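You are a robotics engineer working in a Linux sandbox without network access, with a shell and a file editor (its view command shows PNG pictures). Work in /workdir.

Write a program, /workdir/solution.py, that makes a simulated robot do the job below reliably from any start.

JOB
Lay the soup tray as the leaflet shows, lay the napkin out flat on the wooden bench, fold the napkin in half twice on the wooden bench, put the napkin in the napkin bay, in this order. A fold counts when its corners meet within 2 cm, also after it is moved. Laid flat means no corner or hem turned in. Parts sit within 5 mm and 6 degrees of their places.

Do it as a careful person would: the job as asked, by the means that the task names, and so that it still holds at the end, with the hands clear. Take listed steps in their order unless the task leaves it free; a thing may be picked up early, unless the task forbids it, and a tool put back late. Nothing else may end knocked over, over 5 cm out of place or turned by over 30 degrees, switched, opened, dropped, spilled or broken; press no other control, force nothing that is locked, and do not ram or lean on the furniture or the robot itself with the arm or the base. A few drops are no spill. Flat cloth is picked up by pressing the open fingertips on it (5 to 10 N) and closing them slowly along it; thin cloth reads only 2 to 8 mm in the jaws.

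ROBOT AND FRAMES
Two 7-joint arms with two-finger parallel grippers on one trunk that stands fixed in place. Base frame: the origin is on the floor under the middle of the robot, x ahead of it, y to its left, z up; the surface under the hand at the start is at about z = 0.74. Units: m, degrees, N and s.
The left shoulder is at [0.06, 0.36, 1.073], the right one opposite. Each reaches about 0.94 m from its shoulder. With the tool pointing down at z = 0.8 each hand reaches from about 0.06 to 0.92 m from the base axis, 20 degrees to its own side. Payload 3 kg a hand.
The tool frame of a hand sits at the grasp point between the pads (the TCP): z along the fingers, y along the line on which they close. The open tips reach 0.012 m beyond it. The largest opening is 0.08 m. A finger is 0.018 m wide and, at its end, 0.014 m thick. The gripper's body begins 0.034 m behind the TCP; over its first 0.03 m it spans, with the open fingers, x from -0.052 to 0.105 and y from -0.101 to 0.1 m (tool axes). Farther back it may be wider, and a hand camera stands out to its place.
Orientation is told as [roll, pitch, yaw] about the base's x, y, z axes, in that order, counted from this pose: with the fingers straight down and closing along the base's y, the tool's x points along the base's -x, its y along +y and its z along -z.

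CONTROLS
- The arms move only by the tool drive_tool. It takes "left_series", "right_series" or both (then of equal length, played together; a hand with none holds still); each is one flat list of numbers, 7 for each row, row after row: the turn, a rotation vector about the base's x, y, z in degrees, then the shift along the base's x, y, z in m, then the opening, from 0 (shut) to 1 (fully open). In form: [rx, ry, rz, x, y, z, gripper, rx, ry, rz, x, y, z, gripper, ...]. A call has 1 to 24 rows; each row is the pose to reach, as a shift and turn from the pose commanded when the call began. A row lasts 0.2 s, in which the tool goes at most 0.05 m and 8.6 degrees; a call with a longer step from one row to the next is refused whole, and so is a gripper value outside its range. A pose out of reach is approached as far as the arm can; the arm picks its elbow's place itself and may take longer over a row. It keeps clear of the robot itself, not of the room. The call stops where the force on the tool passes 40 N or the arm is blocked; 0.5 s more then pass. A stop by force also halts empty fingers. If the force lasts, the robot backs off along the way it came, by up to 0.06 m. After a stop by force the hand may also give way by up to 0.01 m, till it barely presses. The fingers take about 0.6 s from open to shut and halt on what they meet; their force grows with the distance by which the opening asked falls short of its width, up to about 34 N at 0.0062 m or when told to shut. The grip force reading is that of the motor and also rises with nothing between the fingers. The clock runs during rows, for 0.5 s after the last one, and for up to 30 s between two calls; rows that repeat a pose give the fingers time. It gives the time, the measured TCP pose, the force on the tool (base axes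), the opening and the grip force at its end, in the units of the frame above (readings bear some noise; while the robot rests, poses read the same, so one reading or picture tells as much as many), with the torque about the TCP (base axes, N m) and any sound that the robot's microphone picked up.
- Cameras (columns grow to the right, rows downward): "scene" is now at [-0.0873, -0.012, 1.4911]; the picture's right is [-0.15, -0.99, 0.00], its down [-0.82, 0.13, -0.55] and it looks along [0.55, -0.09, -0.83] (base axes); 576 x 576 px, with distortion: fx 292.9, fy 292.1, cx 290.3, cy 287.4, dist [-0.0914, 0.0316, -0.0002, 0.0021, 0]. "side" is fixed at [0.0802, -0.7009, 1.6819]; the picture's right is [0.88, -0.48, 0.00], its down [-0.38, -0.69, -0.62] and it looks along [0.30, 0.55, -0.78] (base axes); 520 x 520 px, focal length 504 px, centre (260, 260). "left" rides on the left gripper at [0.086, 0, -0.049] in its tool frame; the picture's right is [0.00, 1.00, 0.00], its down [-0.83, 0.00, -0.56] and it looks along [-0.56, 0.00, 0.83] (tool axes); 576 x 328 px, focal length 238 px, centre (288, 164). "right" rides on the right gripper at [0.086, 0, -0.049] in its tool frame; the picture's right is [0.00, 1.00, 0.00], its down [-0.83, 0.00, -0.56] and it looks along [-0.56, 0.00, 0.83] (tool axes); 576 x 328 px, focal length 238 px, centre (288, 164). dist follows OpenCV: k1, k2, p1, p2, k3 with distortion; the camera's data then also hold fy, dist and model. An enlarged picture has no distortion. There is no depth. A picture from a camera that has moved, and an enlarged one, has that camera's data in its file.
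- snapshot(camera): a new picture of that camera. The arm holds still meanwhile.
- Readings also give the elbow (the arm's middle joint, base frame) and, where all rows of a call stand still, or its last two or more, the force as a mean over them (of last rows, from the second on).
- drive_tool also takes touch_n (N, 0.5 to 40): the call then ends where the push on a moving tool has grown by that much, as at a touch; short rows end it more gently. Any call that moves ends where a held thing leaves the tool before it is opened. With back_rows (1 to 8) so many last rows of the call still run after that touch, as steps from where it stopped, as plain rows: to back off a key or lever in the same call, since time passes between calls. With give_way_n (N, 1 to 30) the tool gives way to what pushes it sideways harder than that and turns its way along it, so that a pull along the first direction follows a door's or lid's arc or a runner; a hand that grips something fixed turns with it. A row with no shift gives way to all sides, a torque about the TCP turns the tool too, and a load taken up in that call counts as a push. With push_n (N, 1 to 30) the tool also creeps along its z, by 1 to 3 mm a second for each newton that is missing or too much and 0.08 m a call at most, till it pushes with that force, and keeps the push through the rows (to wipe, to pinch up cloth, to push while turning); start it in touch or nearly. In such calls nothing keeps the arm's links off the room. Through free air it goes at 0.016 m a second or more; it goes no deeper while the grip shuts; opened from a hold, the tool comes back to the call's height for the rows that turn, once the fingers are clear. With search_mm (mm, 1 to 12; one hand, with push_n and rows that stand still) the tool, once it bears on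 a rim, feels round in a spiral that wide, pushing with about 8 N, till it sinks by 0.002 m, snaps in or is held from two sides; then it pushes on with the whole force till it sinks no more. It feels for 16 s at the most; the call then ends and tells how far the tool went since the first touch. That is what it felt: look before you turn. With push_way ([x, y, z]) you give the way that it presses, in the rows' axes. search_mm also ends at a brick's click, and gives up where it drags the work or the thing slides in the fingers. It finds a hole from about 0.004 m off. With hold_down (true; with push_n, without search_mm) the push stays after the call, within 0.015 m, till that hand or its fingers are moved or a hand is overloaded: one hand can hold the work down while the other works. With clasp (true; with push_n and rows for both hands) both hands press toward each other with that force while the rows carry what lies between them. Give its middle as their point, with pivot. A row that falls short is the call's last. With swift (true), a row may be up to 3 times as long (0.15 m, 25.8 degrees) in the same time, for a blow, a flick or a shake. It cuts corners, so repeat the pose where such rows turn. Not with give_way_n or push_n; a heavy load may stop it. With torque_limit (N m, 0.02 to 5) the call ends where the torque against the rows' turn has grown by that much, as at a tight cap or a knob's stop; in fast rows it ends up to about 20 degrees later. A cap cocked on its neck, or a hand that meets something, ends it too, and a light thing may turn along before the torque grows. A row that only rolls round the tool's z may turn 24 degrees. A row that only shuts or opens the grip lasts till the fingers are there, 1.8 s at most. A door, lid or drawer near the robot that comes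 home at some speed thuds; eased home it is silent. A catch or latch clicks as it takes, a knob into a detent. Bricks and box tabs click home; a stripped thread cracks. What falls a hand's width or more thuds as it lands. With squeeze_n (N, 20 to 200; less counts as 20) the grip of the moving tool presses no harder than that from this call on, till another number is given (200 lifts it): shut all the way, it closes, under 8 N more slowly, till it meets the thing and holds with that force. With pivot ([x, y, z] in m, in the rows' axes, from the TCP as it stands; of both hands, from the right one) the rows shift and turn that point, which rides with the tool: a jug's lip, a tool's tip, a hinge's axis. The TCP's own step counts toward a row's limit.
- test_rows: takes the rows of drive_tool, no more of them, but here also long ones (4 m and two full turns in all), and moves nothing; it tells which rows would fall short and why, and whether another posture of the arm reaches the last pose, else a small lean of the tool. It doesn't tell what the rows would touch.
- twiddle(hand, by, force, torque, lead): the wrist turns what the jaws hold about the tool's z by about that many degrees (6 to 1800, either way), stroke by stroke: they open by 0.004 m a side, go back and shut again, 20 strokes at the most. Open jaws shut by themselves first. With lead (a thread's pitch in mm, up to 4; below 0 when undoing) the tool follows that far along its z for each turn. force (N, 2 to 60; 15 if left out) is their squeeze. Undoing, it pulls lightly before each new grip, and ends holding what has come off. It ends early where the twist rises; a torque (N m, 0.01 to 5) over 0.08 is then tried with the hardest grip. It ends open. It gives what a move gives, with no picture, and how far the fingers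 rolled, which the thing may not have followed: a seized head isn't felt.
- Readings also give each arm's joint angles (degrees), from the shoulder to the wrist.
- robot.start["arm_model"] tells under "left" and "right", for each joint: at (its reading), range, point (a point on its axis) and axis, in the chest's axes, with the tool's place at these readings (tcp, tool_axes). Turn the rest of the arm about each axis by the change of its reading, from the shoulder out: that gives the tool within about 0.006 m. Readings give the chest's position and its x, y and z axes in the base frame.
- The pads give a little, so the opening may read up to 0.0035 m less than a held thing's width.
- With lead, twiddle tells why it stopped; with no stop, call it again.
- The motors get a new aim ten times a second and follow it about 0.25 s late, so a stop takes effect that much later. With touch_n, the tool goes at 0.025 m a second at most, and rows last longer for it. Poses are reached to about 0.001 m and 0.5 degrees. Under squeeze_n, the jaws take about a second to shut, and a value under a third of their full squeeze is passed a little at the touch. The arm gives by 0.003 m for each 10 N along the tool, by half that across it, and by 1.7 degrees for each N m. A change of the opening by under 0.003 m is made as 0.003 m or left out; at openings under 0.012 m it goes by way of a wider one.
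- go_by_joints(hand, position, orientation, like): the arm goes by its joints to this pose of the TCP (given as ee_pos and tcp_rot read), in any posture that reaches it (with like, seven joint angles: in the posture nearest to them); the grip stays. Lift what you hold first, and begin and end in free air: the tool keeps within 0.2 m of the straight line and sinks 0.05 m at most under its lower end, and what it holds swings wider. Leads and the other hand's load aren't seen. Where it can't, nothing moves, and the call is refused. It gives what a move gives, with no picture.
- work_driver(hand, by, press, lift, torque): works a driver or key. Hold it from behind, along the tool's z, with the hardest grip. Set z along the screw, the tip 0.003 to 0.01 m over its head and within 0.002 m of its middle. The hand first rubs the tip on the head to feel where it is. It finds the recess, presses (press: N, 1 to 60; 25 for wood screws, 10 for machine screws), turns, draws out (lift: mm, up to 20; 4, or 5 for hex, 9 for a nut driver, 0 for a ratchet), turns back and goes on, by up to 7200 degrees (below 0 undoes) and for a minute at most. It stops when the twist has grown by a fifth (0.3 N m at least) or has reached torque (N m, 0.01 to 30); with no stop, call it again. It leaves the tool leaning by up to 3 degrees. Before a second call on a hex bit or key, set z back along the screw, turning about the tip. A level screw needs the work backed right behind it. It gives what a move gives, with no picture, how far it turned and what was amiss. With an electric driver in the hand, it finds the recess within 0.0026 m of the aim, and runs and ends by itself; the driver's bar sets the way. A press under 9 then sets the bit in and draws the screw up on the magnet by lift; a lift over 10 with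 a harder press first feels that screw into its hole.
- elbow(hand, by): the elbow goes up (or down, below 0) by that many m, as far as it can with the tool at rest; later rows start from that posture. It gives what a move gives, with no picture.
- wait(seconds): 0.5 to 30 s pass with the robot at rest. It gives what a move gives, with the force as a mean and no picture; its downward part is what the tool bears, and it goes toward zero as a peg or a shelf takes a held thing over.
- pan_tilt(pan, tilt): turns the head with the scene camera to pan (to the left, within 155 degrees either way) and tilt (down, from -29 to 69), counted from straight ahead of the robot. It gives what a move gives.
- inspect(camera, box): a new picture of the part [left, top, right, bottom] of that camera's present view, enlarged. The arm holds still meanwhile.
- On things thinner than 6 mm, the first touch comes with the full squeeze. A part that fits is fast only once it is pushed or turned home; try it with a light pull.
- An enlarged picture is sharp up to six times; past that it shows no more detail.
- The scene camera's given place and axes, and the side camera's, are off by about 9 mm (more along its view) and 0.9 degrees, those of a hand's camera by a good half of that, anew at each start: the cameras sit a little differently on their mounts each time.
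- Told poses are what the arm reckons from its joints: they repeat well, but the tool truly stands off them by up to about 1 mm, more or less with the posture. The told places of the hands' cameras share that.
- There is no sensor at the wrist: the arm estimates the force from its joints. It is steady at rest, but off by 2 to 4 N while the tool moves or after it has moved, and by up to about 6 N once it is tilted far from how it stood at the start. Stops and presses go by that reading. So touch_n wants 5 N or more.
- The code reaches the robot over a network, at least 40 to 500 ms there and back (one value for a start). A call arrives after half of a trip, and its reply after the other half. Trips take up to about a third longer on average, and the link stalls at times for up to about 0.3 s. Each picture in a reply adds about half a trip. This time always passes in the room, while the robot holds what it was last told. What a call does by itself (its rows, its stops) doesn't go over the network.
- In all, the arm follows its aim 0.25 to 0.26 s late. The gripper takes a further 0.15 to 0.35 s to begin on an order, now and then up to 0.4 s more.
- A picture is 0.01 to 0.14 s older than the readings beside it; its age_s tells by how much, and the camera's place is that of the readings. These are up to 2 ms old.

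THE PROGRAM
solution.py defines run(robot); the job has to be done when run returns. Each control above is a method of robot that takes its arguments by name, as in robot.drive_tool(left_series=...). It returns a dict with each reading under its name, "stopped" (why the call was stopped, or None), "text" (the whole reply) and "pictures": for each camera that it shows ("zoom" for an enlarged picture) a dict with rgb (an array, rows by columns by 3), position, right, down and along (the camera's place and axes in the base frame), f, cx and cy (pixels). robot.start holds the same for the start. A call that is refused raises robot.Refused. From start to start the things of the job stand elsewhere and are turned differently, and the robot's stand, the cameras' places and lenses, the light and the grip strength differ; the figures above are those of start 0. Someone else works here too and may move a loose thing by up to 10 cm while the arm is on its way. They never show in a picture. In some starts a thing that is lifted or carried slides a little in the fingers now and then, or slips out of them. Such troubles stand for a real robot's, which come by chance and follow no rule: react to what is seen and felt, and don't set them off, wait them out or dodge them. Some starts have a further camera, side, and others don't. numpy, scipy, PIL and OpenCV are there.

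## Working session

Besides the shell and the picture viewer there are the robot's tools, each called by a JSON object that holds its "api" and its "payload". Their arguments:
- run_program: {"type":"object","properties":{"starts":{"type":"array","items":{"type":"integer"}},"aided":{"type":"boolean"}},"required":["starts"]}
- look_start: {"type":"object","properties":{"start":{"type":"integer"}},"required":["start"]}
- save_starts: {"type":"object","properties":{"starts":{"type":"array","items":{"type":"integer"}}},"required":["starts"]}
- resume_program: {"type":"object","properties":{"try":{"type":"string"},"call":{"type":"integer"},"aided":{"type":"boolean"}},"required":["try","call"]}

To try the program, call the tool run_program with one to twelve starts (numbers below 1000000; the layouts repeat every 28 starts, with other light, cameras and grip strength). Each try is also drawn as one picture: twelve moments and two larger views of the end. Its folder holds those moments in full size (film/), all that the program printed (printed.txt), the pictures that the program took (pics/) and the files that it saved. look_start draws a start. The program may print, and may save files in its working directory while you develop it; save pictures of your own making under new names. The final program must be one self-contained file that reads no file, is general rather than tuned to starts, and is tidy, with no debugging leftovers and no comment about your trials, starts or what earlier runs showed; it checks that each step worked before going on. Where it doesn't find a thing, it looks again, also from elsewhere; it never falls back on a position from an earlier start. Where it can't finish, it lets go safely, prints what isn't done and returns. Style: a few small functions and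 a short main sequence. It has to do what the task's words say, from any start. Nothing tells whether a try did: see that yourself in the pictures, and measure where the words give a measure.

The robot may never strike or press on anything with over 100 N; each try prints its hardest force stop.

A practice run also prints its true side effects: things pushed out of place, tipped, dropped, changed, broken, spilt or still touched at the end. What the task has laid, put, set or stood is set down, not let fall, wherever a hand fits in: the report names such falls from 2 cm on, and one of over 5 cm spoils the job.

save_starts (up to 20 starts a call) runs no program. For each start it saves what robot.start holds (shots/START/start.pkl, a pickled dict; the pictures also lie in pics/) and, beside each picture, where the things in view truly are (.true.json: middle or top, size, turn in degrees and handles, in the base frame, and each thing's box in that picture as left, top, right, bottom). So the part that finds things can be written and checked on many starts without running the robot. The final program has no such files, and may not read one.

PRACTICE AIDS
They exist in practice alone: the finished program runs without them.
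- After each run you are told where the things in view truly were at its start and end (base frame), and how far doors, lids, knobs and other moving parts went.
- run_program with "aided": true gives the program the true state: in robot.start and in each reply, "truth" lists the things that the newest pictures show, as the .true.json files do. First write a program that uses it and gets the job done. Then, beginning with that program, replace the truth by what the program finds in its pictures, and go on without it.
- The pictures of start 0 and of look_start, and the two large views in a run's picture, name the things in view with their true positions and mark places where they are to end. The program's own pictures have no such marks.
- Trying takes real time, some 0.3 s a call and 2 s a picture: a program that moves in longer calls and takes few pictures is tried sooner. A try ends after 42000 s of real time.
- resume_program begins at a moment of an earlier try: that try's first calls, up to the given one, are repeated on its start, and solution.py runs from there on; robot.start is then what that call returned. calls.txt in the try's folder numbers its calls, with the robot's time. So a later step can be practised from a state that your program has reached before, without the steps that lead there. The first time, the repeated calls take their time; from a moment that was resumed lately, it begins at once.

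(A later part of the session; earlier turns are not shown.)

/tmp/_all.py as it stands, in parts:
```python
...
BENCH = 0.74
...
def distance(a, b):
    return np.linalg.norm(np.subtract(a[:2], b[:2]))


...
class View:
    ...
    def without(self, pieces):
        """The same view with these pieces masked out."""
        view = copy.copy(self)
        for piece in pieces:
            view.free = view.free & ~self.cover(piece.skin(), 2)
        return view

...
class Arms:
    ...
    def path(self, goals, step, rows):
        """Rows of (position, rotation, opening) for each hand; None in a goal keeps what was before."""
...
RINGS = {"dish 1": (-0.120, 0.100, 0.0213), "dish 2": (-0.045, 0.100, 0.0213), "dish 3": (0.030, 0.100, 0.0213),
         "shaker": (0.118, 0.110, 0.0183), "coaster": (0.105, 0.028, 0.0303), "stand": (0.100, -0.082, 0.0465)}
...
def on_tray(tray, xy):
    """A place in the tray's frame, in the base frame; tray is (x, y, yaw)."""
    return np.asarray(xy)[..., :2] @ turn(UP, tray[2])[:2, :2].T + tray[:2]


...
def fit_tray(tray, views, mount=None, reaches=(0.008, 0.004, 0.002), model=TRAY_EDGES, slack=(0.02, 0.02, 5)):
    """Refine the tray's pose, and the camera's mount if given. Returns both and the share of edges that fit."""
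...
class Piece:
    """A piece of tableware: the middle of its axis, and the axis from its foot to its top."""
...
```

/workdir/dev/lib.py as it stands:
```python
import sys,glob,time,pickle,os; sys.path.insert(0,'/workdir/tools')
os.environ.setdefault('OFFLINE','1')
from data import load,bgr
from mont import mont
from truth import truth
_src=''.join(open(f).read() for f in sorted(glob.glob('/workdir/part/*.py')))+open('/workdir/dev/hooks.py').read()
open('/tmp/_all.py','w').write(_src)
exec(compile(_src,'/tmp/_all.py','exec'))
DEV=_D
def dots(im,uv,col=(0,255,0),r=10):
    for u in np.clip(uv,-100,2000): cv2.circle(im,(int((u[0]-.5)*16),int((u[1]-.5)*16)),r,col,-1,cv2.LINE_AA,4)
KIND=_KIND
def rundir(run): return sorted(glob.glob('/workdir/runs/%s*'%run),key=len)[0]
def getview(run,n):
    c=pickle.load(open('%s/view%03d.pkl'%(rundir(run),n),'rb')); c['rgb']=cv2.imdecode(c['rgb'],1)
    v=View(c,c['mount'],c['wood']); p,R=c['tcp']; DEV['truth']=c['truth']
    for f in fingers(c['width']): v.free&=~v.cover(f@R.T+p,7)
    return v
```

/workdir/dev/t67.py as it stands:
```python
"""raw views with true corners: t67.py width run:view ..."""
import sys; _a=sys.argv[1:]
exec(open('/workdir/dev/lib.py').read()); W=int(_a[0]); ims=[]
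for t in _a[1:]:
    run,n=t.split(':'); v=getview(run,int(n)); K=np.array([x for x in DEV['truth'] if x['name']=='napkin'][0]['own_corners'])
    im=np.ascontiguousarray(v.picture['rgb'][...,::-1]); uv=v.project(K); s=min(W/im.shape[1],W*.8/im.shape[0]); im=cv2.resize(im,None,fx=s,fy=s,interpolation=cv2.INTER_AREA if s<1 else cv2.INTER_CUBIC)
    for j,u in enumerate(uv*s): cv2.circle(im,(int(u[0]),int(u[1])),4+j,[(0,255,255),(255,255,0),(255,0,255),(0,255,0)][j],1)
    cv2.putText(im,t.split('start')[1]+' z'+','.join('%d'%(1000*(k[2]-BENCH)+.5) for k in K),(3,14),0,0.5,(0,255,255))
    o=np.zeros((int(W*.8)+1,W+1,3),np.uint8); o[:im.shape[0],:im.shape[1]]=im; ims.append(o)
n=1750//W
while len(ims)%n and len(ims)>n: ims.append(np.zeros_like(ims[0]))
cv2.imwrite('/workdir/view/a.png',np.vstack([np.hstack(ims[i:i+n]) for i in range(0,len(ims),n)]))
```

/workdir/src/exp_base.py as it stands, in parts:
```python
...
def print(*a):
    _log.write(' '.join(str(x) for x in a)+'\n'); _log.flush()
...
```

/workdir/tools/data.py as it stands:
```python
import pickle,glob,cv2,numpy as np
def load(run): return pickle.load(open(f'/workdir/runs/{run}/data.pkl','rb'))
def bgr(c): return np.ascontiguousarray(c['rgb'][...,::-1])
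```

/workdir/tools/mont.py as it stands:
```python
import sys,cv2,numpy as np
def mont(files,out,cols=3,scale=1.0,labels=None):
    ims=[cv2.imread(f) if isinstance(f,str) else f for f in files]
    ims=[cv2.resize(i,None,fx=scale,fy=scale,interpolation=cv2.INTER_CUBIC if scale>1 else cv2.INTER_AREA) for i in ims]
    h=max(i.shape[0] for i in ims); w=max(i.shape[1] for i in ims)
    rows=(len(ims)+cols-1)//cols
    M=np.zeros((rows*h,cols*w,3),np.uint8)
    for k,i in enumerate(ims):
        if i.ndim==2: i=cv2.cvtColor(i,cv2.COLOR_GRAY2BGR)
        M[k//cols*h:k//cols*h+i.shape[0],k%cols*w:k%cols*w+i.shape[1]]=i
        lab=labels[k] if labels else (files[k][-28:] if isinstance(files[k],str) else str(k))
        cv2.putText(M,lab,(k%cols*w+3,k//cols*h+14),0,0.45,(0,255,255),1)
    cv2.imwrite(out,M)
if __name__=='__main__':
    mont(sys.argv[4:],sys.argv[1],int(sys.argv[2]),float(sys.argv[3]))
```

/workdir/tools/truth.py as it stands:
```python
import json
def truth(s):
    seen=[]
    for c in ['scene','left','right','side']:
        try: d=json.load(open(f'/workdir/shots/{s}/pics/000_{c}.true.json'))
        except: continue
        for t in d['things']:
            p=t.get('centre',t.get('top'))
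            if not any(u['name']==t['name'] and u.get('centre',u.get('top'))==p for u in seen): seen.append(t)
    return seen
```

```bash
cd /workdir && sed -n 20,46p dev/hooks.py | cut -c1-260; cat > dev/t84.py <<'E'
"""harness for follow_tray: list of (run, view, true tray, previous estimate)"""
import sys,re; exec(open('/workdir/dev/lib.py').read())
def cases(runs):
    out=[]
    for r in runs:
      for d in sorted(glob.glob('/workdir/runs/%s_start*/log.txt'%r)):
        n=0; prev=None; mode=0
        for l in open(d,errors='ignore'):
            if m:=re.match(r'  view (\d+) (\w+)',l): n=int(m[1]); hand=m[2]
            if m:=re.match(r'  (tray|local) \[(\S+) (\S+) (\S+)\] q (\S+) .*\(\((\S+) (\S+) \S+\) (\S+)\)',l):
                x,y,a,q,X,Y,A=map(float,m.groups()[1:])
                if m[1]=='local' and os.path.exists(os.path.dirname(d)+'/view%03d.pkl'%n): out.append((d.split('/')[-2],n,np.array([X,Y,a+(A-a+180)%360-180]),prev,np.array([x,y,a]),q,hand))
                prev=np.array([x,y,a])
    return out
def masked(run,n):
    v=getview(run,n)
    P=[Piece(KIND[t['name']],np.array(t['centre'])) for t in DEV['truth'] if t['name'] in KIND]
    return v.without(P),P
def err(t,T): return 1000*max(distance(on_tray(t,r[:2]),on_tray(T,r[:2])) for r in RINGS.values())
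E
cat > dev/t85.py <<'E'
exec(open('/workdir/dev/t84.py').read())
C=cases(['113','089','092']); print(len(C)); rows=[]; t0=time.time()
for run,n,T,prev,got,q,hand in C:
    if err(prev,T)>4: continue
    v,P=masked(run,n); far=v.eye[2]-BENCH>0.28
    a=fit_tray(prev,[v],reaches=(0.002,0.001),slack=(0.001,0.001,0.3))
    b=fit_tray(prev+[0.02,0.01,3],[v],reaches=(0.002,0.001),slack=(0.001,0.001,0.3))
    c=fit_tray(prev+[0.005,0.0,0],[v],reaches=(0.002,0.001),slack=(0.001,0.001,0.3))
    rows.append((far,err(prev,T),err(got,T),q,err(a[0],T),a[2],b[2],c[2],err(c[0],T)))
    if rows[-1][4]>3 or a[2]<0.55 or rows[-1][2]>4: print(run,n,hand,np.round(rows[-1],2).tolist())
R=np.array(rows)
for far in (0,1):
    print('far',far,(R[:,0]==far).sum()); print(np.percentile(R[R[:,0]==far,1:],[1,5,50,95,99],axis=0).round(2))
print(time.time()-t0)
E
python dev/t85.py
```

```text
def note_move(arms,path,origin,options):
    s=arms.state; _D['sim']=s['time_s']
    note('  go t=%.1f r=%d'%(s['time_s'],_time.time()-_D['t0']),s['stopped'] or '',options or '',*[(h[0],np.array(s[h+'_ee_pos']),np.array(s[h+'_tcp_rot']),'err',round(1000*np.linalg.norm(s[h+'_ee_pos']-origin[h][0]),1),np.array(s[h+'_contact_force']),s[h+'_gr
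def note_view(arms,hand,reply,view):
    _D['n']+=1; _D['truth']=reply.get('truth') or []
    note('  view',_D['n'],hand,np.array(arms.state[hand+'_joint angles']))
    pic=dict(view.picture); pic['rgb']=cv2.imencode('.png',pic['rgb'])[1]
    pic.update(tcp=arms.pose(hand),width=arms.width(hand),mount=arms.mount[hand],wood=arms.wood[hand],truth=_D['truth'],hand=hand)
    _pickle.dump(pic,open('view%03d.pkl'%_D['n'],'wb'))
def _true(piece):
    T=[t for t in _D['truth'] if _KIND.get(t['name'])==piece.kind]
    if not T: return ''
    t=min(T,key=lambda t:distance(t['centre'],piece.middle))
    return 'true err %s tilt %s'%(_fmt(((piece.middle-t['centre'])*1000).round(1)),t['tilt'])
def note_piece(tag,piece,before=None):
    note(' ',tag,piece.kind,piece.middle,'tilt %.1f m %.2f c %.2f'%(piece.tilt(),piece.match,getattr(piece,'colour',-1)),'' if before is None else ('moved',((piece.middle-before.middle)*1000).round(1)),_true(piece))
def note_tray(tag,tray,quality,mount=None):
    T=[t for t in _D['truth'] if t['name']=='soup tray']
    note(' ',tag,tray,'q %.2f'%quality,'' if mount is None else np.r_[np.degrees(mount[:3]),mount[3:]*1000].round(2),T and (T[0]['centre'],T[0]['yaw']))
def note_leaflet(L):
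    T=[t for t in _D['truth'] if 'leaflet' in t['name']]
    note('  leaflet',L,T and L-np.r_[T[0]['centre'][:2]-.0965*towards(T[0]['yaw']+90),T[0]['yaw']+90])
def note_held(arms,held,seen):
    s=seen.within(*arms.pose('right')); T=[t for t in _D['truth'] if _KIND.get(t['name'])==held.kind]
    p,R=arms.pose('right')
    tr=T and ((min((np.array(t['centre']) for t in T),key=lambda c:distance(c,seen.middle))-p)@R-held.middle)*1000
    note('  held',held.kind,'seen-model',((s.middle-held.middle)*1000).round(1),'turn %.1f m %.2f'%(angle(s.axis,held.axis),seen.match),'true-model',tr if len(T)==0 else tr.round(1))
299
113_start100 16 right [0.0, 3.2, 3.45, 0.85, 3.53, 0.84, 0.15, 0.49, 6.08]
113_start100 20 right [0.0, 3.45, 4.08, 0.72, 4.12, 0.73, 0.12, 0.66, 4.69]
113_start100 31 right [0.0, 3.85, 3.92, 0.75, 3.86, 0.75, 0.17, 0.33, 8.89]
113_start100 35 right [0.0, 3.92, 3.95, 0.75, 3.86, 0.75, 0.11, 0.34, 6.53]
113_start100 52 right [0.0, 3.53, 5.26, 0.61, 5.14, 0.67, 0.18, 0.55, 6.94]
113_start100 139 right [1.0, 2.05, 3.32, 0.71, 3.42, 0.71, 0.19, 0.66, 3.55]
113_start101 87 left [1.0, 0.7, 3.37, 0.68, 3.7, 0.68, 0.15, 0.62, 3.91]
113_start101 158 left [1.0, 0.7, 6.86, 0.56, 3.86, 0.66, 0.15, 0.62, 4.08]
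113_start104 55 right [1.0, 1.49, 5.26, 0.61, 1.12, 0.7, 0.13, 0.55, 7.73]
113_start85 64 right [0.0, 1.88, 1.89, 0.55, 1.93, 0.55, 0.23, 0.25, 7.08]
113_start87 34 right [0.0, 2.88, 3.62, 0.78, 3.52, 0.78, 0.09, 0.78, 3.59]
113_start90 36 right [0.0, 2.8, 2.26, 0.54, 2.36, 0.54, 0.1, 0.36, 7.33]
113_start90 86 right [1.0, 2.8, 7.03, 0.64, 2.36, 0.68, 0.15, 0.65, 2.36]
113_start94 95 left [1.0, 1.36, 3.73, 0.84, 3.74, 0.83, 0.3, 0.5, 8.15]
113_start94 154 left [1.0, 1.07, 3.94, 0.82, 3.82, 0.82, 0.3, 0.49, 7.75]
113_start96 135 right [0.0, 1.35, 3.5, 0.68, 3.6, 0.69, 0.39, 0.55, 9.06]
089_start27 43 right [0.0, 3.8, 3.85, 0.5, 4.11, 0.5, 0.12, 0.7, 2.11]
089_start34 101 left [1.0, 1.85, 3.27, 0.81, 3.3, 0.82, 0.14, 0.52, 3.77]
089_start39 20 right [0.0, 2.82, 3.1, 0.7, 3.1, 0.69, 0.22, 0.57, 2.93]
089_start39 48 right [0.0, 2.59, 3.22, 0.8, 3.08, 0.78, 0.35, 0.54, 2.59]
089_start41 52 right [0.0, 0.44, 1.05, 0.45, 1.02, 0.45, 0.14, 0.33, 4.43]
089_start41 77 right [0.0, 1.25, 7.34, 0.73, 1.7, 0.78, 0.08, 0.44, 4.96]
089_start49 16 right [0.0, 2.66, 3.02, 0.91, 3.06, 0.91, 0.13, 0.42, 3.97]
089_start49 20 right [0.0, 3.02, 3.04, 0.95, 3.07, 0.95, 0.13, 0.51, 4.09]
089_start49 24 right [0.0, 3.04, 3.67, 0.85, 3.64, 0.85, 0.15, 0.6, 2.97]
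089_start49 28 right [0.0, 3.67, 3.56, 0.94, 3.58, 0.94, 0.17, 0.64, 3.51]
089_start49 32 right [0.0, 3.56, 2.7, 0.81, 3.77, 0.59, 0.16, 0.81, 2.72]
089_start49 48 right [0.0, 2.95, 3.42, 0.79, 3.37, 0.76, 0.22, 0.41, 3.94]
092_start34 72 left [1.0, 1.67, 3.1, 0.9, 3.33, 0.93, 0.16, 0.89, 2.85]
far 0 214
[[0.3  0.32 0.51 0.35 0.54 0.06 0.26 0.49]
 [0.51 0.53 0.62 0.54 0.63 0.08 0.31 0.95]
 [1.62 1.64 0.78 1.67 0.78 0.14 0.52 3.37]
 [3.14 3.47 0.89 3.42 0.89 0.31 0.79 6.68]
 [3.84 4.06 0.92 4.07 0.92 0.39 0.84 7.3 ]]
far 1 65
[[0.34 0.2  0.59 0.31 0.67 0.12 0.47 0.66]
 [0.62 0.63 0.64 0.66 0.68 0.13 0.48 1.2 ]
 [1.5  1.58 0.81 1.57 0.82 0.18 0.59 3.3 ]
 [3.35 3.9  0.9  3.64 0.93 0.3  0.9  8.29]
 [3.56 6.92 0.91 3.83 0.94 0.31 0.94 8.86]]
17.802921295166016
```

```bash
cd /workdir && python dev/t67.py 430 113_start103:96 113_start103:156 113_start96:202 113_start104:260 113_start104:154 113_start101:160 113_start101:84 113_start103:118 && python - <<'E'
from PIL import Image
im=Image.open('/workdir/view/a.png'); print(im.size)
E
```

```text
(1724, 690)
```

View /workdir/view/a.png

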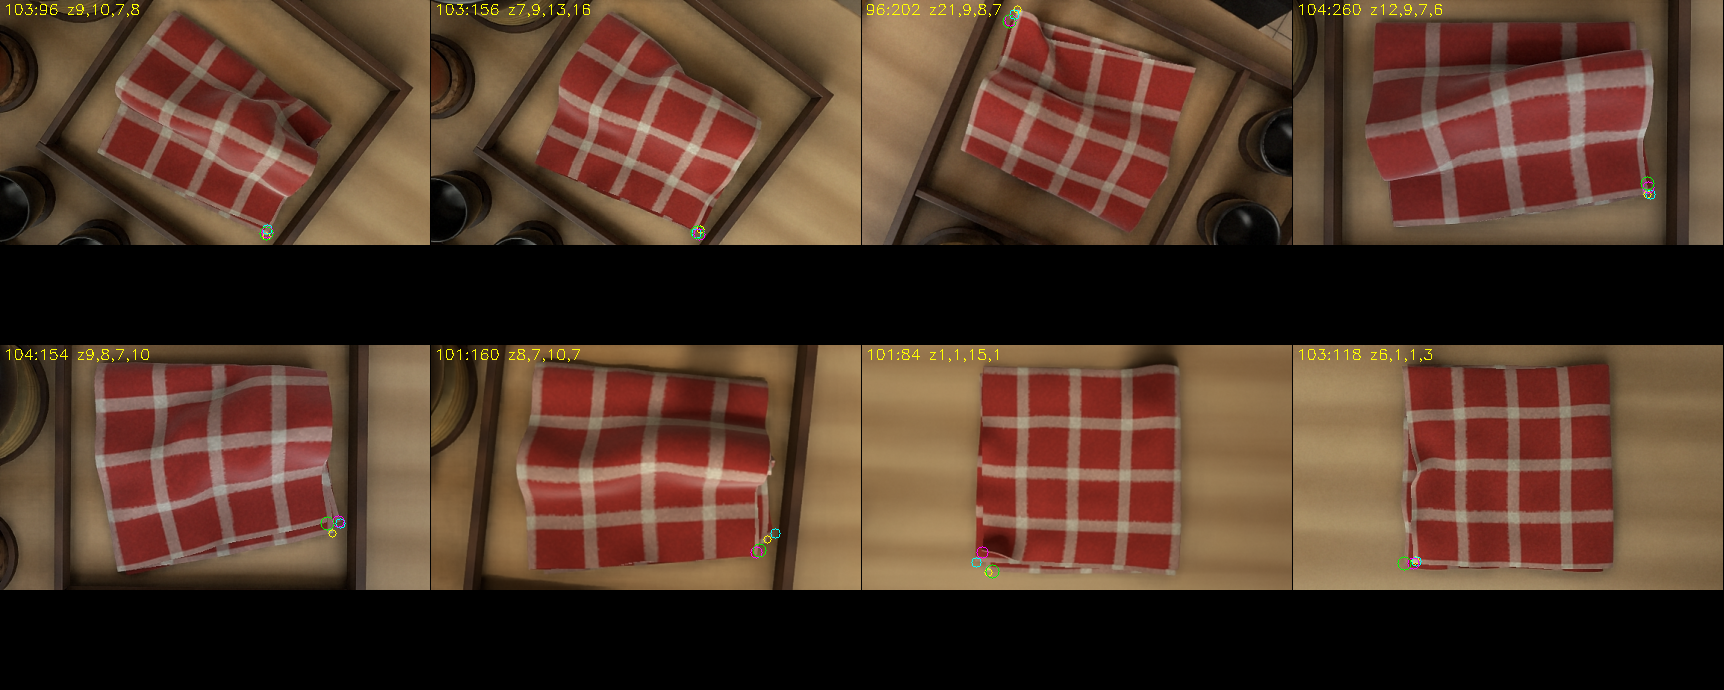

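```bash
cd /workdir; ls; wc -l part/*; cat build.py
```

```text
__pycache__
build.py
dev
final_111.py
mk.sh
part
part_068
part_072
part_073
part_081
part_083
part_097
part_101
part_111
pics
runs
shots
solution.py
src
start0
tools
view
view001.pkl
    69 part/10_basics.py
    98 part/20_views.py
   171 part/25_arms.py
   126 part/30_tray.py
    93 part/40_ware.py
   162 part/45_find.py
   238 part/50_bench.py
   228 part/60_laying.py
   140 part/70_napkin.py
   317 part/80_holding.py
   294 part/82_spreading.py
   201 part/85_folding.py
    39 part/90_main.py
  2176 total
"""python build.py [final] [extra.py]: join part/*.py into solution.py"""
import glob,sys
src=''.join(open(f).read() for f in sorted(glob.glob('/workdir/part/*.py')))
if 'final' in sys.argv: src=''.join(l for l in src.splitlines(True) if not l.rstrip().endswith('# DEV'))
else:
    src+=open('/workdir/dev/hooks.py').read()
    for f in sys.argv[1:]: src+='\n\n'+open(f).read()
compile(src,'solution.py','exec'); open('/workdir/solution.py','w').write(src); print(len(src.splitlines()),'lines')
import dis,builtins,types
def _codes(c):
    yield c
    for k in c.co_consts:
        if isinstance(k,types.CodeType): yield from _codes(k)
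top=compile(src,'solution.py','exec')
made={i.argval for c in _codes(top) for i in dis.get_instructions(c) if i.opname in('STORE_NAME','STORE_GLOBAL')}|set(dir(builtins))
bad={(i.argval,c.co_name) for c in _codes(top) for i in dis.get_instructions(c) if i.opname in('LOAD_GLOBAL','LOAD_NAME') and i.argval not in made}
print('UNDEFINED',bad) if bad else print('names ok')
```

```bash
cd /workdir; cat part/50_bench*; cat part/30_tray*
```

```text
# ---------------------------------------------------------------- the bench and what stands on it

CELL, CORNER, CELLS = 0.002, np.array([-0.1, -1.0]), (650, 950)
MARGINS = (0.004, 0.007, 0.011, 0.018)
COUNTS = {"lid": 1, "bowl": 1, "tumbler": 1, "stand": 1, "coaster": 1, "shaker": 1, "dish": 3}
WARE, REST = (0.48, -0.47), {"left": np.array([0.42, 0.56, 1.02]), "right": np.array([0.42, -0.56, 1.02])}


def cells(points):
    index = np.clip(np.rint((np.asarray(points)[..., :2] - CORNER) / CELL).astype(int), 0, np.subtract(CELLS, 1))
    return index[..., 0], index[..., 1]


def disc(radius):
    reach = int(radius / CELL + 0.5)
    return np.uint8(np.hypot(*np.mgrid[-reach:reach + 1, -reach:reach + 1]) <= radius / CELL + 0.3)


def tray_points(tray):
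    tops = [box((x0, y0, height), (x1, y1, height), 0.003) for x0, y0, x1, y1, height in WALLS]
    points = np.vstack([*tops, box((-0.16, -0.145, 0), (0.16, 0.145, 0), 0.005), TRAY_EDGES[:, [0, 1, 4]]])
    return np.c_[on_tray(tray, points), FLOOR + points[:, 2]]


def leaflet_body(leaflet):
    """The leaflet's sloping face and the prop behind it."""
    across, up, _ = box((-0.21, 0, 0), (0.21, 0.4, 0), 0.005).T
    points = leaflet_points(leaflet[None], across, up)[0]
    return np.c_[points[:, :2], np.minimum(points[:, 2], BENCH + 0.267)]


def moved_with(piece, before, after):
    """The piece after the tray under it has gone from one pose to the other."""
    return piece.within(at(before, 0), turn(UP, before[2])).moved(at(after, 0), turn(UP, after[2]))


class Relief:
    """The height of what stands on the bench, cell by cell, grown sideways by each of the margins."""

    def __init__(self, ground_heights, points):
        heights = ground_heights.copy()
        np.maximum.at(heights, cells(points), points[:, 2])
        self.grown = np.array([cv2.dilate(heights, disc(margin)) for margin in MARGINS])

    def rise(self, points):
        """For each margin, how far the points would have to rise to be clear."""
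        return (self.grown[(slice(None), *cells(points))] - points[:, 2]).max(1)

    def crowding(self, points):
        return np.dot(self.rise(points) > -0.001, (20, 3, 1, 0.3))


class Bench:
    """Where everything was last seen, and the moves that keep clear of it. held is the piece in the right tool's frame."""

    def __init__(self, arms):
        self.arms, self.tray, self.leaflet, self.held, self.front, self.left = arms, None, None, None, None, None
        self.pieces, self.vacated = [], []
        self.heights = np.full(CELLS, BENCH, np.float32)
        for shoulder in SHOULDER.values():
            cv2.circle(self.heights, tuple(int(k) for k in cells(shoulder)[::-1]), int(0.11 / CELL), 1.15, -1)

    def relief(self, without=None):
        points = [np.zeros((0, 3))] + [piece.skin() for piece in self.pieces if piece is not without]
        points += [] if self.tray is None else [tray_points(self.tray)]
        points += [] if self.leaflet is None else [leaflet_body(self.leaflet)]
        return Relief(self.heights, np.vstack(points))

    def room(self, xy):
        """Whether a piece can stand here, as far as the bench's edges, the leaflet and the clutter go."""
        ahead, across = in_tray(self.leaflet, xy)
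        on_bench = xy[0] > self.front + 0.012 and xy[1] < self.left - 0.012
        return on_bench and self.heights[cells(xy)] < BENCH + 0.02 and not (-0.005 < ahead < 0.25 and abs(across) < 0.21)

    def is_on_tray(self, xy):
        return np.all(abs(in_tray(self.tray, xy)) < [0.16, 0.145])

    def levels(self, xy):
        """The heights of what a piece may stand on here."""
        return (FLOOR,) if self.is_on_tray(xy) else (BENCH, BENCH + 0.01)

    def route(self, hand, position, rotation):
        """Poses that lead up, across at the lowest safe height, and down to this pose."""
        relief, start = self.relief(), self.arms.pose(hand)
        solid = np.vstack([hand_points(self.arms.width(hand))] + ([self.held.skin()] if self.held and hand == "right" else []))
        yaws = [yaw_and_lean(hand, *pose)[0] for pose in (start, (position, rotation))]
        count = int(max(np.linalg.norm(position - start[0]) / 0.04, abs(yaws[1] - yaws[0]) / 6.5)) + 2
        straight = between(hand, start, (position, rotation), np.linspace(0, 1, count))
        level, way = BENCH, straight
        for _ in range(2):
            rises = [(p[2], relief.rise(solid @ r.T + p)[-1] + 0.015) for p, r in way]
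            level = max([level] + [z + rise for z, rise in rises if rise > 0])
            way = [eased(hand, at(p, max(p[2], level)), r) for p, r in straight]
        return way[int(start[0][2] > level):] + [(position, rotation)] * int(position[2] < level)

    def travel(self, hand, position, rotation, opening=None):
        """Move over everything on the bench to this pose, or as near to it as the arm comes with ease."""
        for _ in range(3):
            way = self.route(hand, position, rotation)
            stopped = self.arms.go(*({hand: (*pose, opening if k else None)} for k, pose in enumerate(way, len(way) == 1)))
            if not stopped or "left the tool" in stopped:
                return
            here, turned = self.arms.pose(hand)
            self.arms.go({hand: eased(hand, at(here, max(here[2], BENCH + 0.22)), turned)})
            self.arms.repose(hand, *eased(hand, at(position, max(position[2], BENCH + 0.24)), rotation))
        raise Unfinished(f"the {hand} arm cannot get to {np.round(position, 2)}")

    def rest(self, hand):
        self.travel(hand, REST[hand], tool(0), FULLY_OPEN)

    def look(self, hand):
        return self.arms.look(hand).without([self.held.moved(*self.arms.pose("right"))] if self.held else [])

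    def view(self, hand, xy, span, yaw, slant, z=BENCH, spin=0):
        """A picture of this place from so far away, or from as near to that as the arm gets."""
        target = at(xy, z)
        position, rotation = viewpoint(target, span, yaw, slant, spin)
        leans = [turn(np.cross(UP, target - SHOULDER[hand]), lean) for lean in sorted(range(-30, 31, 2), key=abs)]
        pose = min(((target + lean @ (position - target), lean @ rotation) for lean in leans), key=lambda pose: max(stretch(hand, *pose), 0.74))
        with contextlib.suppress(Unfinished):
            self.travel(hand, *pose, None if self.held else FULLY_OPEN)
        return self.look(hand)

    def set_tray(self, tray):
        """Take this for the tray's pose; what stands on it has gone along."""
        self.pieces = [moved_with(p, self.tray, tray) if self.is_on_tray(p.middle) else p for p in self.pieces]
        self.tray = tray

    def find_tray(self, hand):
        """Find the tray, and by it this camera's true place on its mount and the colour of the bench's wood."""
        arms, side = self.arms, 1 if hand == "right" else -1
        for xy in ((0.45, -0.05), (0.45, -0.25), (0.45, 0.1), (0.38, -0.1)):
            overview = self.view(hand, xy, 0.48, 0, 0)
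            tray, _, quality = fit_tray(search_tray(overview), [overview])
            note("tray searched", tray, quality)  # DEV
            if quality > 0.3:
                self.set_tray(tray)
                yaw = heading(at(tray, 0) - SHOULDER[hand])
                views = [overview] + [self.view(hand, tray, span, yaw + side * a, slant) for span, a, slant in ((0.34, 60, 15), (0.26, -90, 20))]
                views = [view.without(self.pieces) for view in views]
                tray, mount, quality = fit_tray(tray, views, arms.mount[hand], (0.014, 0.01, 0.006, 0.003, 0.002))
                note_tray("tray", tray, quality, mount)  # DEV
                if quality > 0.5:
                    self.set_tray(tray)
                    arms.mount[hand], arms.wood[hand] = mount, arms.wood[hand] + wood_tint(overview, tray)
                    return
        raise Unfinished("the tray was not found")

    def find_edges(self):
        """Where the bench ends in front and on the left: lines that two views agree on, with no bright wood beyond."""
        corner, step, rises = np.array([0.18, self.tray[1] + 0.26]), np.repeat([-1.0, 1.0], 4), []
        for middle in ((0.25, 0.1), (0.32, 0.18)):
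            view = self.view("left", corner + middle, 0.45, 0, 0)
            wood = ground(view, ramp(view.tint.sum(2), -0.2, 0) * ramp(view.light, -1.4, -0.4), BENCH, corner, (170, 260), CELL)
            rises.append([np.correlate(np.median(wood[:110, :130], axis=1), step), np.correlate(np.median(wood[90:], axis=0), -step)])
        self.front, self.left = corner + CELL * np.array([np.minimum(*rise).argmax() + 4 for rise in zip(*rises)])
        note("edges", self.front, self.left)  # DEV

    def follow_tray(self, hand, view):
        """Bring the tray's pose up to date by this view, or seek the tray anew if it has been moved."""
        tray, _, quality = fit_tray(self.tray, [view.without(self.pieces)], reaches=(0.005, 0.002, 0.001), slack=(0.002, 0.002, 0.3))
        note_tray("local", tray, quality)  # DEV
        if quality > 0.45:
            self.set_tray(tray)
        else:
            self.find_tray(hand)

    def find_leaflet(self):
        self.leaflet = search_leaflet([self.view("right", (0.72, y), 0.5, yaw, 42) for y, yaw in ((-0.02, 0), (-0.2, 0))])
        note_leaflet(self.leaflet)  # DEV

    def note_clutter(self, views):
        """Enter the tableware's board and the cloth that lies about, both more yellow than the bench."""
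        for yellow, z, top in ((0.14, 0.01, 0.01), (0.44, 0.03, 0.06)):
            seen = [ground(view, view.free, BENCH + z, CORNER, CELLS, CELL) for view in views]
            shown = [ground(view, view.free & (view.tint[..., 1] > yellow), BENCH + z, CORNER, CELLS, CELL) for view in views]
            patch = cv2.morphologyEx(np.uint8(sum(shown) > 0.6 * sum(seen)), cv2.MORPH_OPEN, disc(0.012))
            self.heights = np.maximum(self.heights, BENCH + top * patch.astype(np.float32))

    def missing(self):
        return {kind: count - have for kind, count in COUNTS.items() if (have := sum(p.kind == kind for p in self.pieces)) < count}

    def find_pieces(self, near):
        """Look round this place, then over the rest of the bench, till every piece is found."""
        places = [(near, 0.42, 0), (near, 0.32, 35), (WARE, 0.42, 20), (self.tray, 0.42, 0), ((0.6, -0.55), 0.42, 0),
                  ((0.4, -0.65), 0.42, 0), ((0.45, 0.1), 0.42, 35)]
        for xy, span, yaw in places + [(xy, span - 0.06, yaw - 25) for xy, span, yaw in places]:
            if not self.missing():
                return
            views = [self.view("right", xy, span, yaw + a, slant) for a, slant in ((90, 25), (0, 0), (-70, 25))]
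            self.note_clutter(views)
            for kind, count in self.missing().items():
                self.pieces += search_pieces(kind, count, views, self, xy, 1.6 * span)
        if self.missing():
            raise Unfinished("not found: " + ", ".join(self.missing()))

    def beside(self, piece):
        """The pieces but this one and those that it stands on or under."""
        return [other for other in self.pieces if distance(other.middle, piece.middle) > 0.02]

    def seen_again(self, piece, view):
        """The piece as this view shows it, or None if it is no longer about there."""
        view = view.without(self.beside(piece))
        fit = fit_piece(piece, [view], SLIDING, (0.005, 0.003, 0.002))
        fit.colour = coloured_share(fit, [view])
        note_piece("again", fit, piece)  # DEV
        return fit if convincing(fit, expected=True) and np.linalg.norm(fit.middle - piece.middle) < 0.012 else None

    def refresh(self, piece, view):
        """The piece as this view shows it. If that leaves doubt, it is measured or sought, and None is returned."""
        seen = self.seen_again(piece, view)
        if seen and (piece.measured or (convincing(seen) and distance(seen.middle, piece.middle) < 0.004 and piece.tilt() < 1)):
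            self.pieces[self.pieces.index(piece)] = seen
            return seen
        return self.measure(piece)

    def check_pieces(self, view, pieces):
        """Seek again those of these pieces that this view should show where they were, and does not."""
        self.seek([piece for piece in pieces
                   if view.without(self.beside(piece)).sees(piece.skin()).mean() > 0.7 and not self.seen_again(piece, view)])

    def measure(self, piece):
        """Fit the piece anew from three sides, or else seek it."""
        yaw = heading(piece.middle - SHOULDER["right"]) + 30
        views = [self.view("right", piece.middle, 0.24, yaw + a, 25, piece.middle[2]).without(self.beside(piece)) for a in (80, 0, -80)]
        fit = best_fit(piece.kind, piece.middle, [piece.lowest()], views)
        note_piece("measured", fit, piece)  # DEV
        if convincing(fit, expected=distance(fit.middle, piece.middle) < 0.006):
            self.pieces[self.pieces.index(piece)], fit.measured = fit, True
        else:
            self.seek([piece])

    def seek(self, gone):
        self.pieces = [piece for piece in self.pieces if piece not in gone]
        if gone:
            self.find_pieces(gone[0].middle)


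# ---------------------------------------------------------------- the tray

FLOOR = BENCH + 0.006
RING_HEIGHT = 0.0043
RINGS = {"dish 1": (-0.120, 0.100, 0.0213), "dish 2": (-0.045, 0.100, 0.0213), "dish 3": (0.030, 0.100, 0.0213),
         "shaker": (0.118, 0.110, 0.0183), "coaster": (0.105, 0.028, 0.0303), "stand": (0.100, -0.082, 0.0465)}
WALLS = [(-0.165, -0.15, -0.1587, 0.15, 0.016), (0.1587, -0.15, 0.165, 0.15, 0.016),
         (-0.165, -0.15, 0.165, -0.1437, 0.016), (-0.165, 0.1437, 0.165, 0.15, 0.016),
         (0.034, -0.15, 0.040, 0.055, 0.013), (-0.165, 0.049, 0.040, 0.055, 0.013)]
BAY = np.array([-0.0625, -0.0475])


def tray_edges():
    """Rows of x, y, the normal out of the dark wood, and its height, in the tray's frame."""
    rows = []
    for (x, y, radius), a in itertools.product(RINGS.values(), range(0, 360, 12)):
        n = towards(a)
        rows += [[*([x, y] + radius * n), *-n, RING_HEIGHT], [*([x, y] + (radius + 0.0042) * n), *n, RING_HEIGHT]]
    for (x0, y0, x1, y1, height), s in itertools.product(WALLS, np.linspace(0.08, 0.92, 24)):
        x, y = x0 + s * (x1 - x0), y0 + s * (y1 - y0)
        rows += [[x0, y, -1, 0, height], [x1, y, 1, 0, height]] if x1 - x0 < y1 - y0 else \
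                [[x, y0, 0, -1, height], [x, y1, 0, 1, height]]
    return np.array(rows)


TRAY_EDGES = tray_edges()


def on_tray(tray, xy):
    """A place in the tray's frame, in the base frame; tray is (x, y, yaw)."""
    return np.asarray(xy)[..., :2] @ turn(UP, tray[2])[:2, :2].T + tray[:2]


def in_tray(tray, xy):
    return (np.asarray(xy)[..., :2] - tray[:2]) @ turn(UP, tray[2])[:2, :2]


def tray_outline(tray, view, model):
    """Walls that face the camera end at the floor, the others at their top."""
    xy = on_tray(tray, model)
    outward = np.c_[on_tray([0, 0, tray[2]], model[:, 2:4]), np.zeros(len(xy))]
    hidden = ((view.eye[:2] - xy) * outward[:, :2]).sum(1) < 0
    return np.c_[xy, FLOOR + model[:, 4] * hidden], np.cross(UP, outward), outward


def fit_tray(tray, views, mount=None, reaches=(0.008, 0.004, 0.002), model=TRAY_EDGES, slack=(0.02, 0.02, 5)):
    """Refine the tray's pose, and the camera's mount if given. Returns both and the share of edges that fit."""
    guess = np.r_[tray, [] if mount is None else mount]
    slack = np.r_[slack, [0.01] * (len(guess) - 3)]

    def misses(x):
        if mount is not None:
            for view in views:
                view.remount(x[3:])
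        return [e.misses(tray_outline(x, e.view, model)[0]) for e in edges]

    def residuals(x):
        return np.concatenate([m * e.weight for m, e in zip(misses(x), edges)] + [(x - guess) / slack])

    x = guess
    for reach in reaches:
        edges = [Edges(v, *tray_outline(x, v, model), reach, darker_inside) for v in views]
        x = least_squares(residuals, x, loss="soft_l1", f_scale=0.4, x_scale=slack, max_nfev=8).x
        fits = np.concatenate([((abs(m) < 1.5) * e.weight)[e.shown] for m, e in zip(misses(x), edges)])
    return x[:3], x[3:], fits.sum() / max(len(fits), 40)


def ground(view, image, z, corner, size, pitch):
    """The image as seen from straight above on the plane z; rows run along x, columns along y."""
    x, y = np.meshgrid(*(corner[k] + pitch * np.arange(size[k]) for k in (0, 1)), indexing="ij")
    return view.sample(image, view.project(np.dstack([x, y, np.full_like(x, z)])))


def search_tray(view):
    """The pose at which thin dark lines match the tray's rings and walls best."""
    pitch, corner = 0.003, np.array([0.0, -0.8])
    grey = np.log(ground(view, view.smooth.mean(2), FLOOR + 0.005, corner, (360, 520), pitch) + 10)
    lines = np.minimum(cv2.morphologyEx(grey, cv2.MORPH_BLACKHAT, np.ones((7, 7))), 0.5)
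    lines = cv2.GaussianBlur(lines, (0, 0), 1.0)
    best = (-np.inf,)
    for yaw in range(0, 360, 3):
        stencil = np.zeros((161, 161), np.float32)
        cells = np.round(on_tray([0, 0, yaw], TRAY_EDGES) / pitch).astype(int) + 80
        np.add.at(stencil, tuple(cells.T), 1)
        _, score, _, (j, i) = cv2.minMaxLoc(cv2.filter2D(lines, -1, stencil - cv2.GaussianBlur(stencil, (0, 0), 5),
                                                         borderType=cv2.BORDER_CONSTANT))
        best = max(best, (score, *(corner + pitch * np.array([i, j])), yaw))
    return np.array(best[1:])


def wood_tint(view, tray):
    """By how much the bench round the tray differs from the tint that the view takes for wood."""
    around = box((-0.3, -0.3, 0), (0.3, 0.3, 0), 0.01)
    around = around[np.abs(around[:, :2]).max(1) > 0.18]
    points = np.c_[on_tray(tray, around), np.full(len(around), BENCH)]
    pixels = view.project(points[view.sees(points)])
    return np.median(view.sample(view.tint, pixels)[view.sample(view.light, pixels) > -0.6], axis=0)


def leaflet_points(poses, across, up):
    """Points of the leaflet's sloping face, across from its middle and up from its foot, for rows of x, y, yaw."""
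    ahead = towards(poses[:, 2]).T[:, None]
    xy = poses[:, None, :2] + 0.484 * up[:, None] * ahead + across[:, None] * ahead[..., ::-1] * [-1, 1]
    return np.dstack([xy, np.broadcast_to(BENCH + 0.875 * up, xy.shape[:2])])


def search_leaflet(views):
    """The middle of the leaflet's foot and the way it leans, where its foot and sides lie on edges best."""
    s = np.linspace(0.04, 0.96, 12)
    best = np.array([0.7, -0.05, 0.0])
    for spans, pitch, gap in (((0.2, 0.4, 24), (0.008, 0.008, 3), 0.007), ((0.01, 0.01, 4), (0.002, 0.002, 1), 0.003)):
        rims = [(np.r_[0.42 * s - 0.21, np.repeat([-0.21 - d, 0.21 + d], 12)], np.r_[np.full(12, -d), 0.2 * s, 0.2 * s])
                for d in (-gap, gap)]
        poses = best + np.array(list(itertools.product(*(np.arange(-a, a + b / 2, b) for a, b in zip(spans, pitch)))))
        scores = np.zeros((len(poses), 3))
        for view in views:
            colours = np.dstack([3 * view.tint.sum(2), view.light, view.free]).astype(np.float32)
            for chunk in np.array_split(np.arange(len(poses)), len(poses) // 8000 + 1):
                inner, outer = (view.sample(colours, view.project(leaflet_points(poses[chunk], *rim))) for rim in rims)
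                step = np.clip(outer - inner, -0.3, 0.3) * inner[..., 2:] * outer[..., 2:]
                step *= ramp(inner[..., :1], 0.3, -0.1)
                scores[chunk] += np.linalg.norm(step[..., :2].reshape(-1, 3, 12, 2).mean(2), axis=2)
        best = poses[np.sqrt(scores).sum(1).argmax()]
    return best
```

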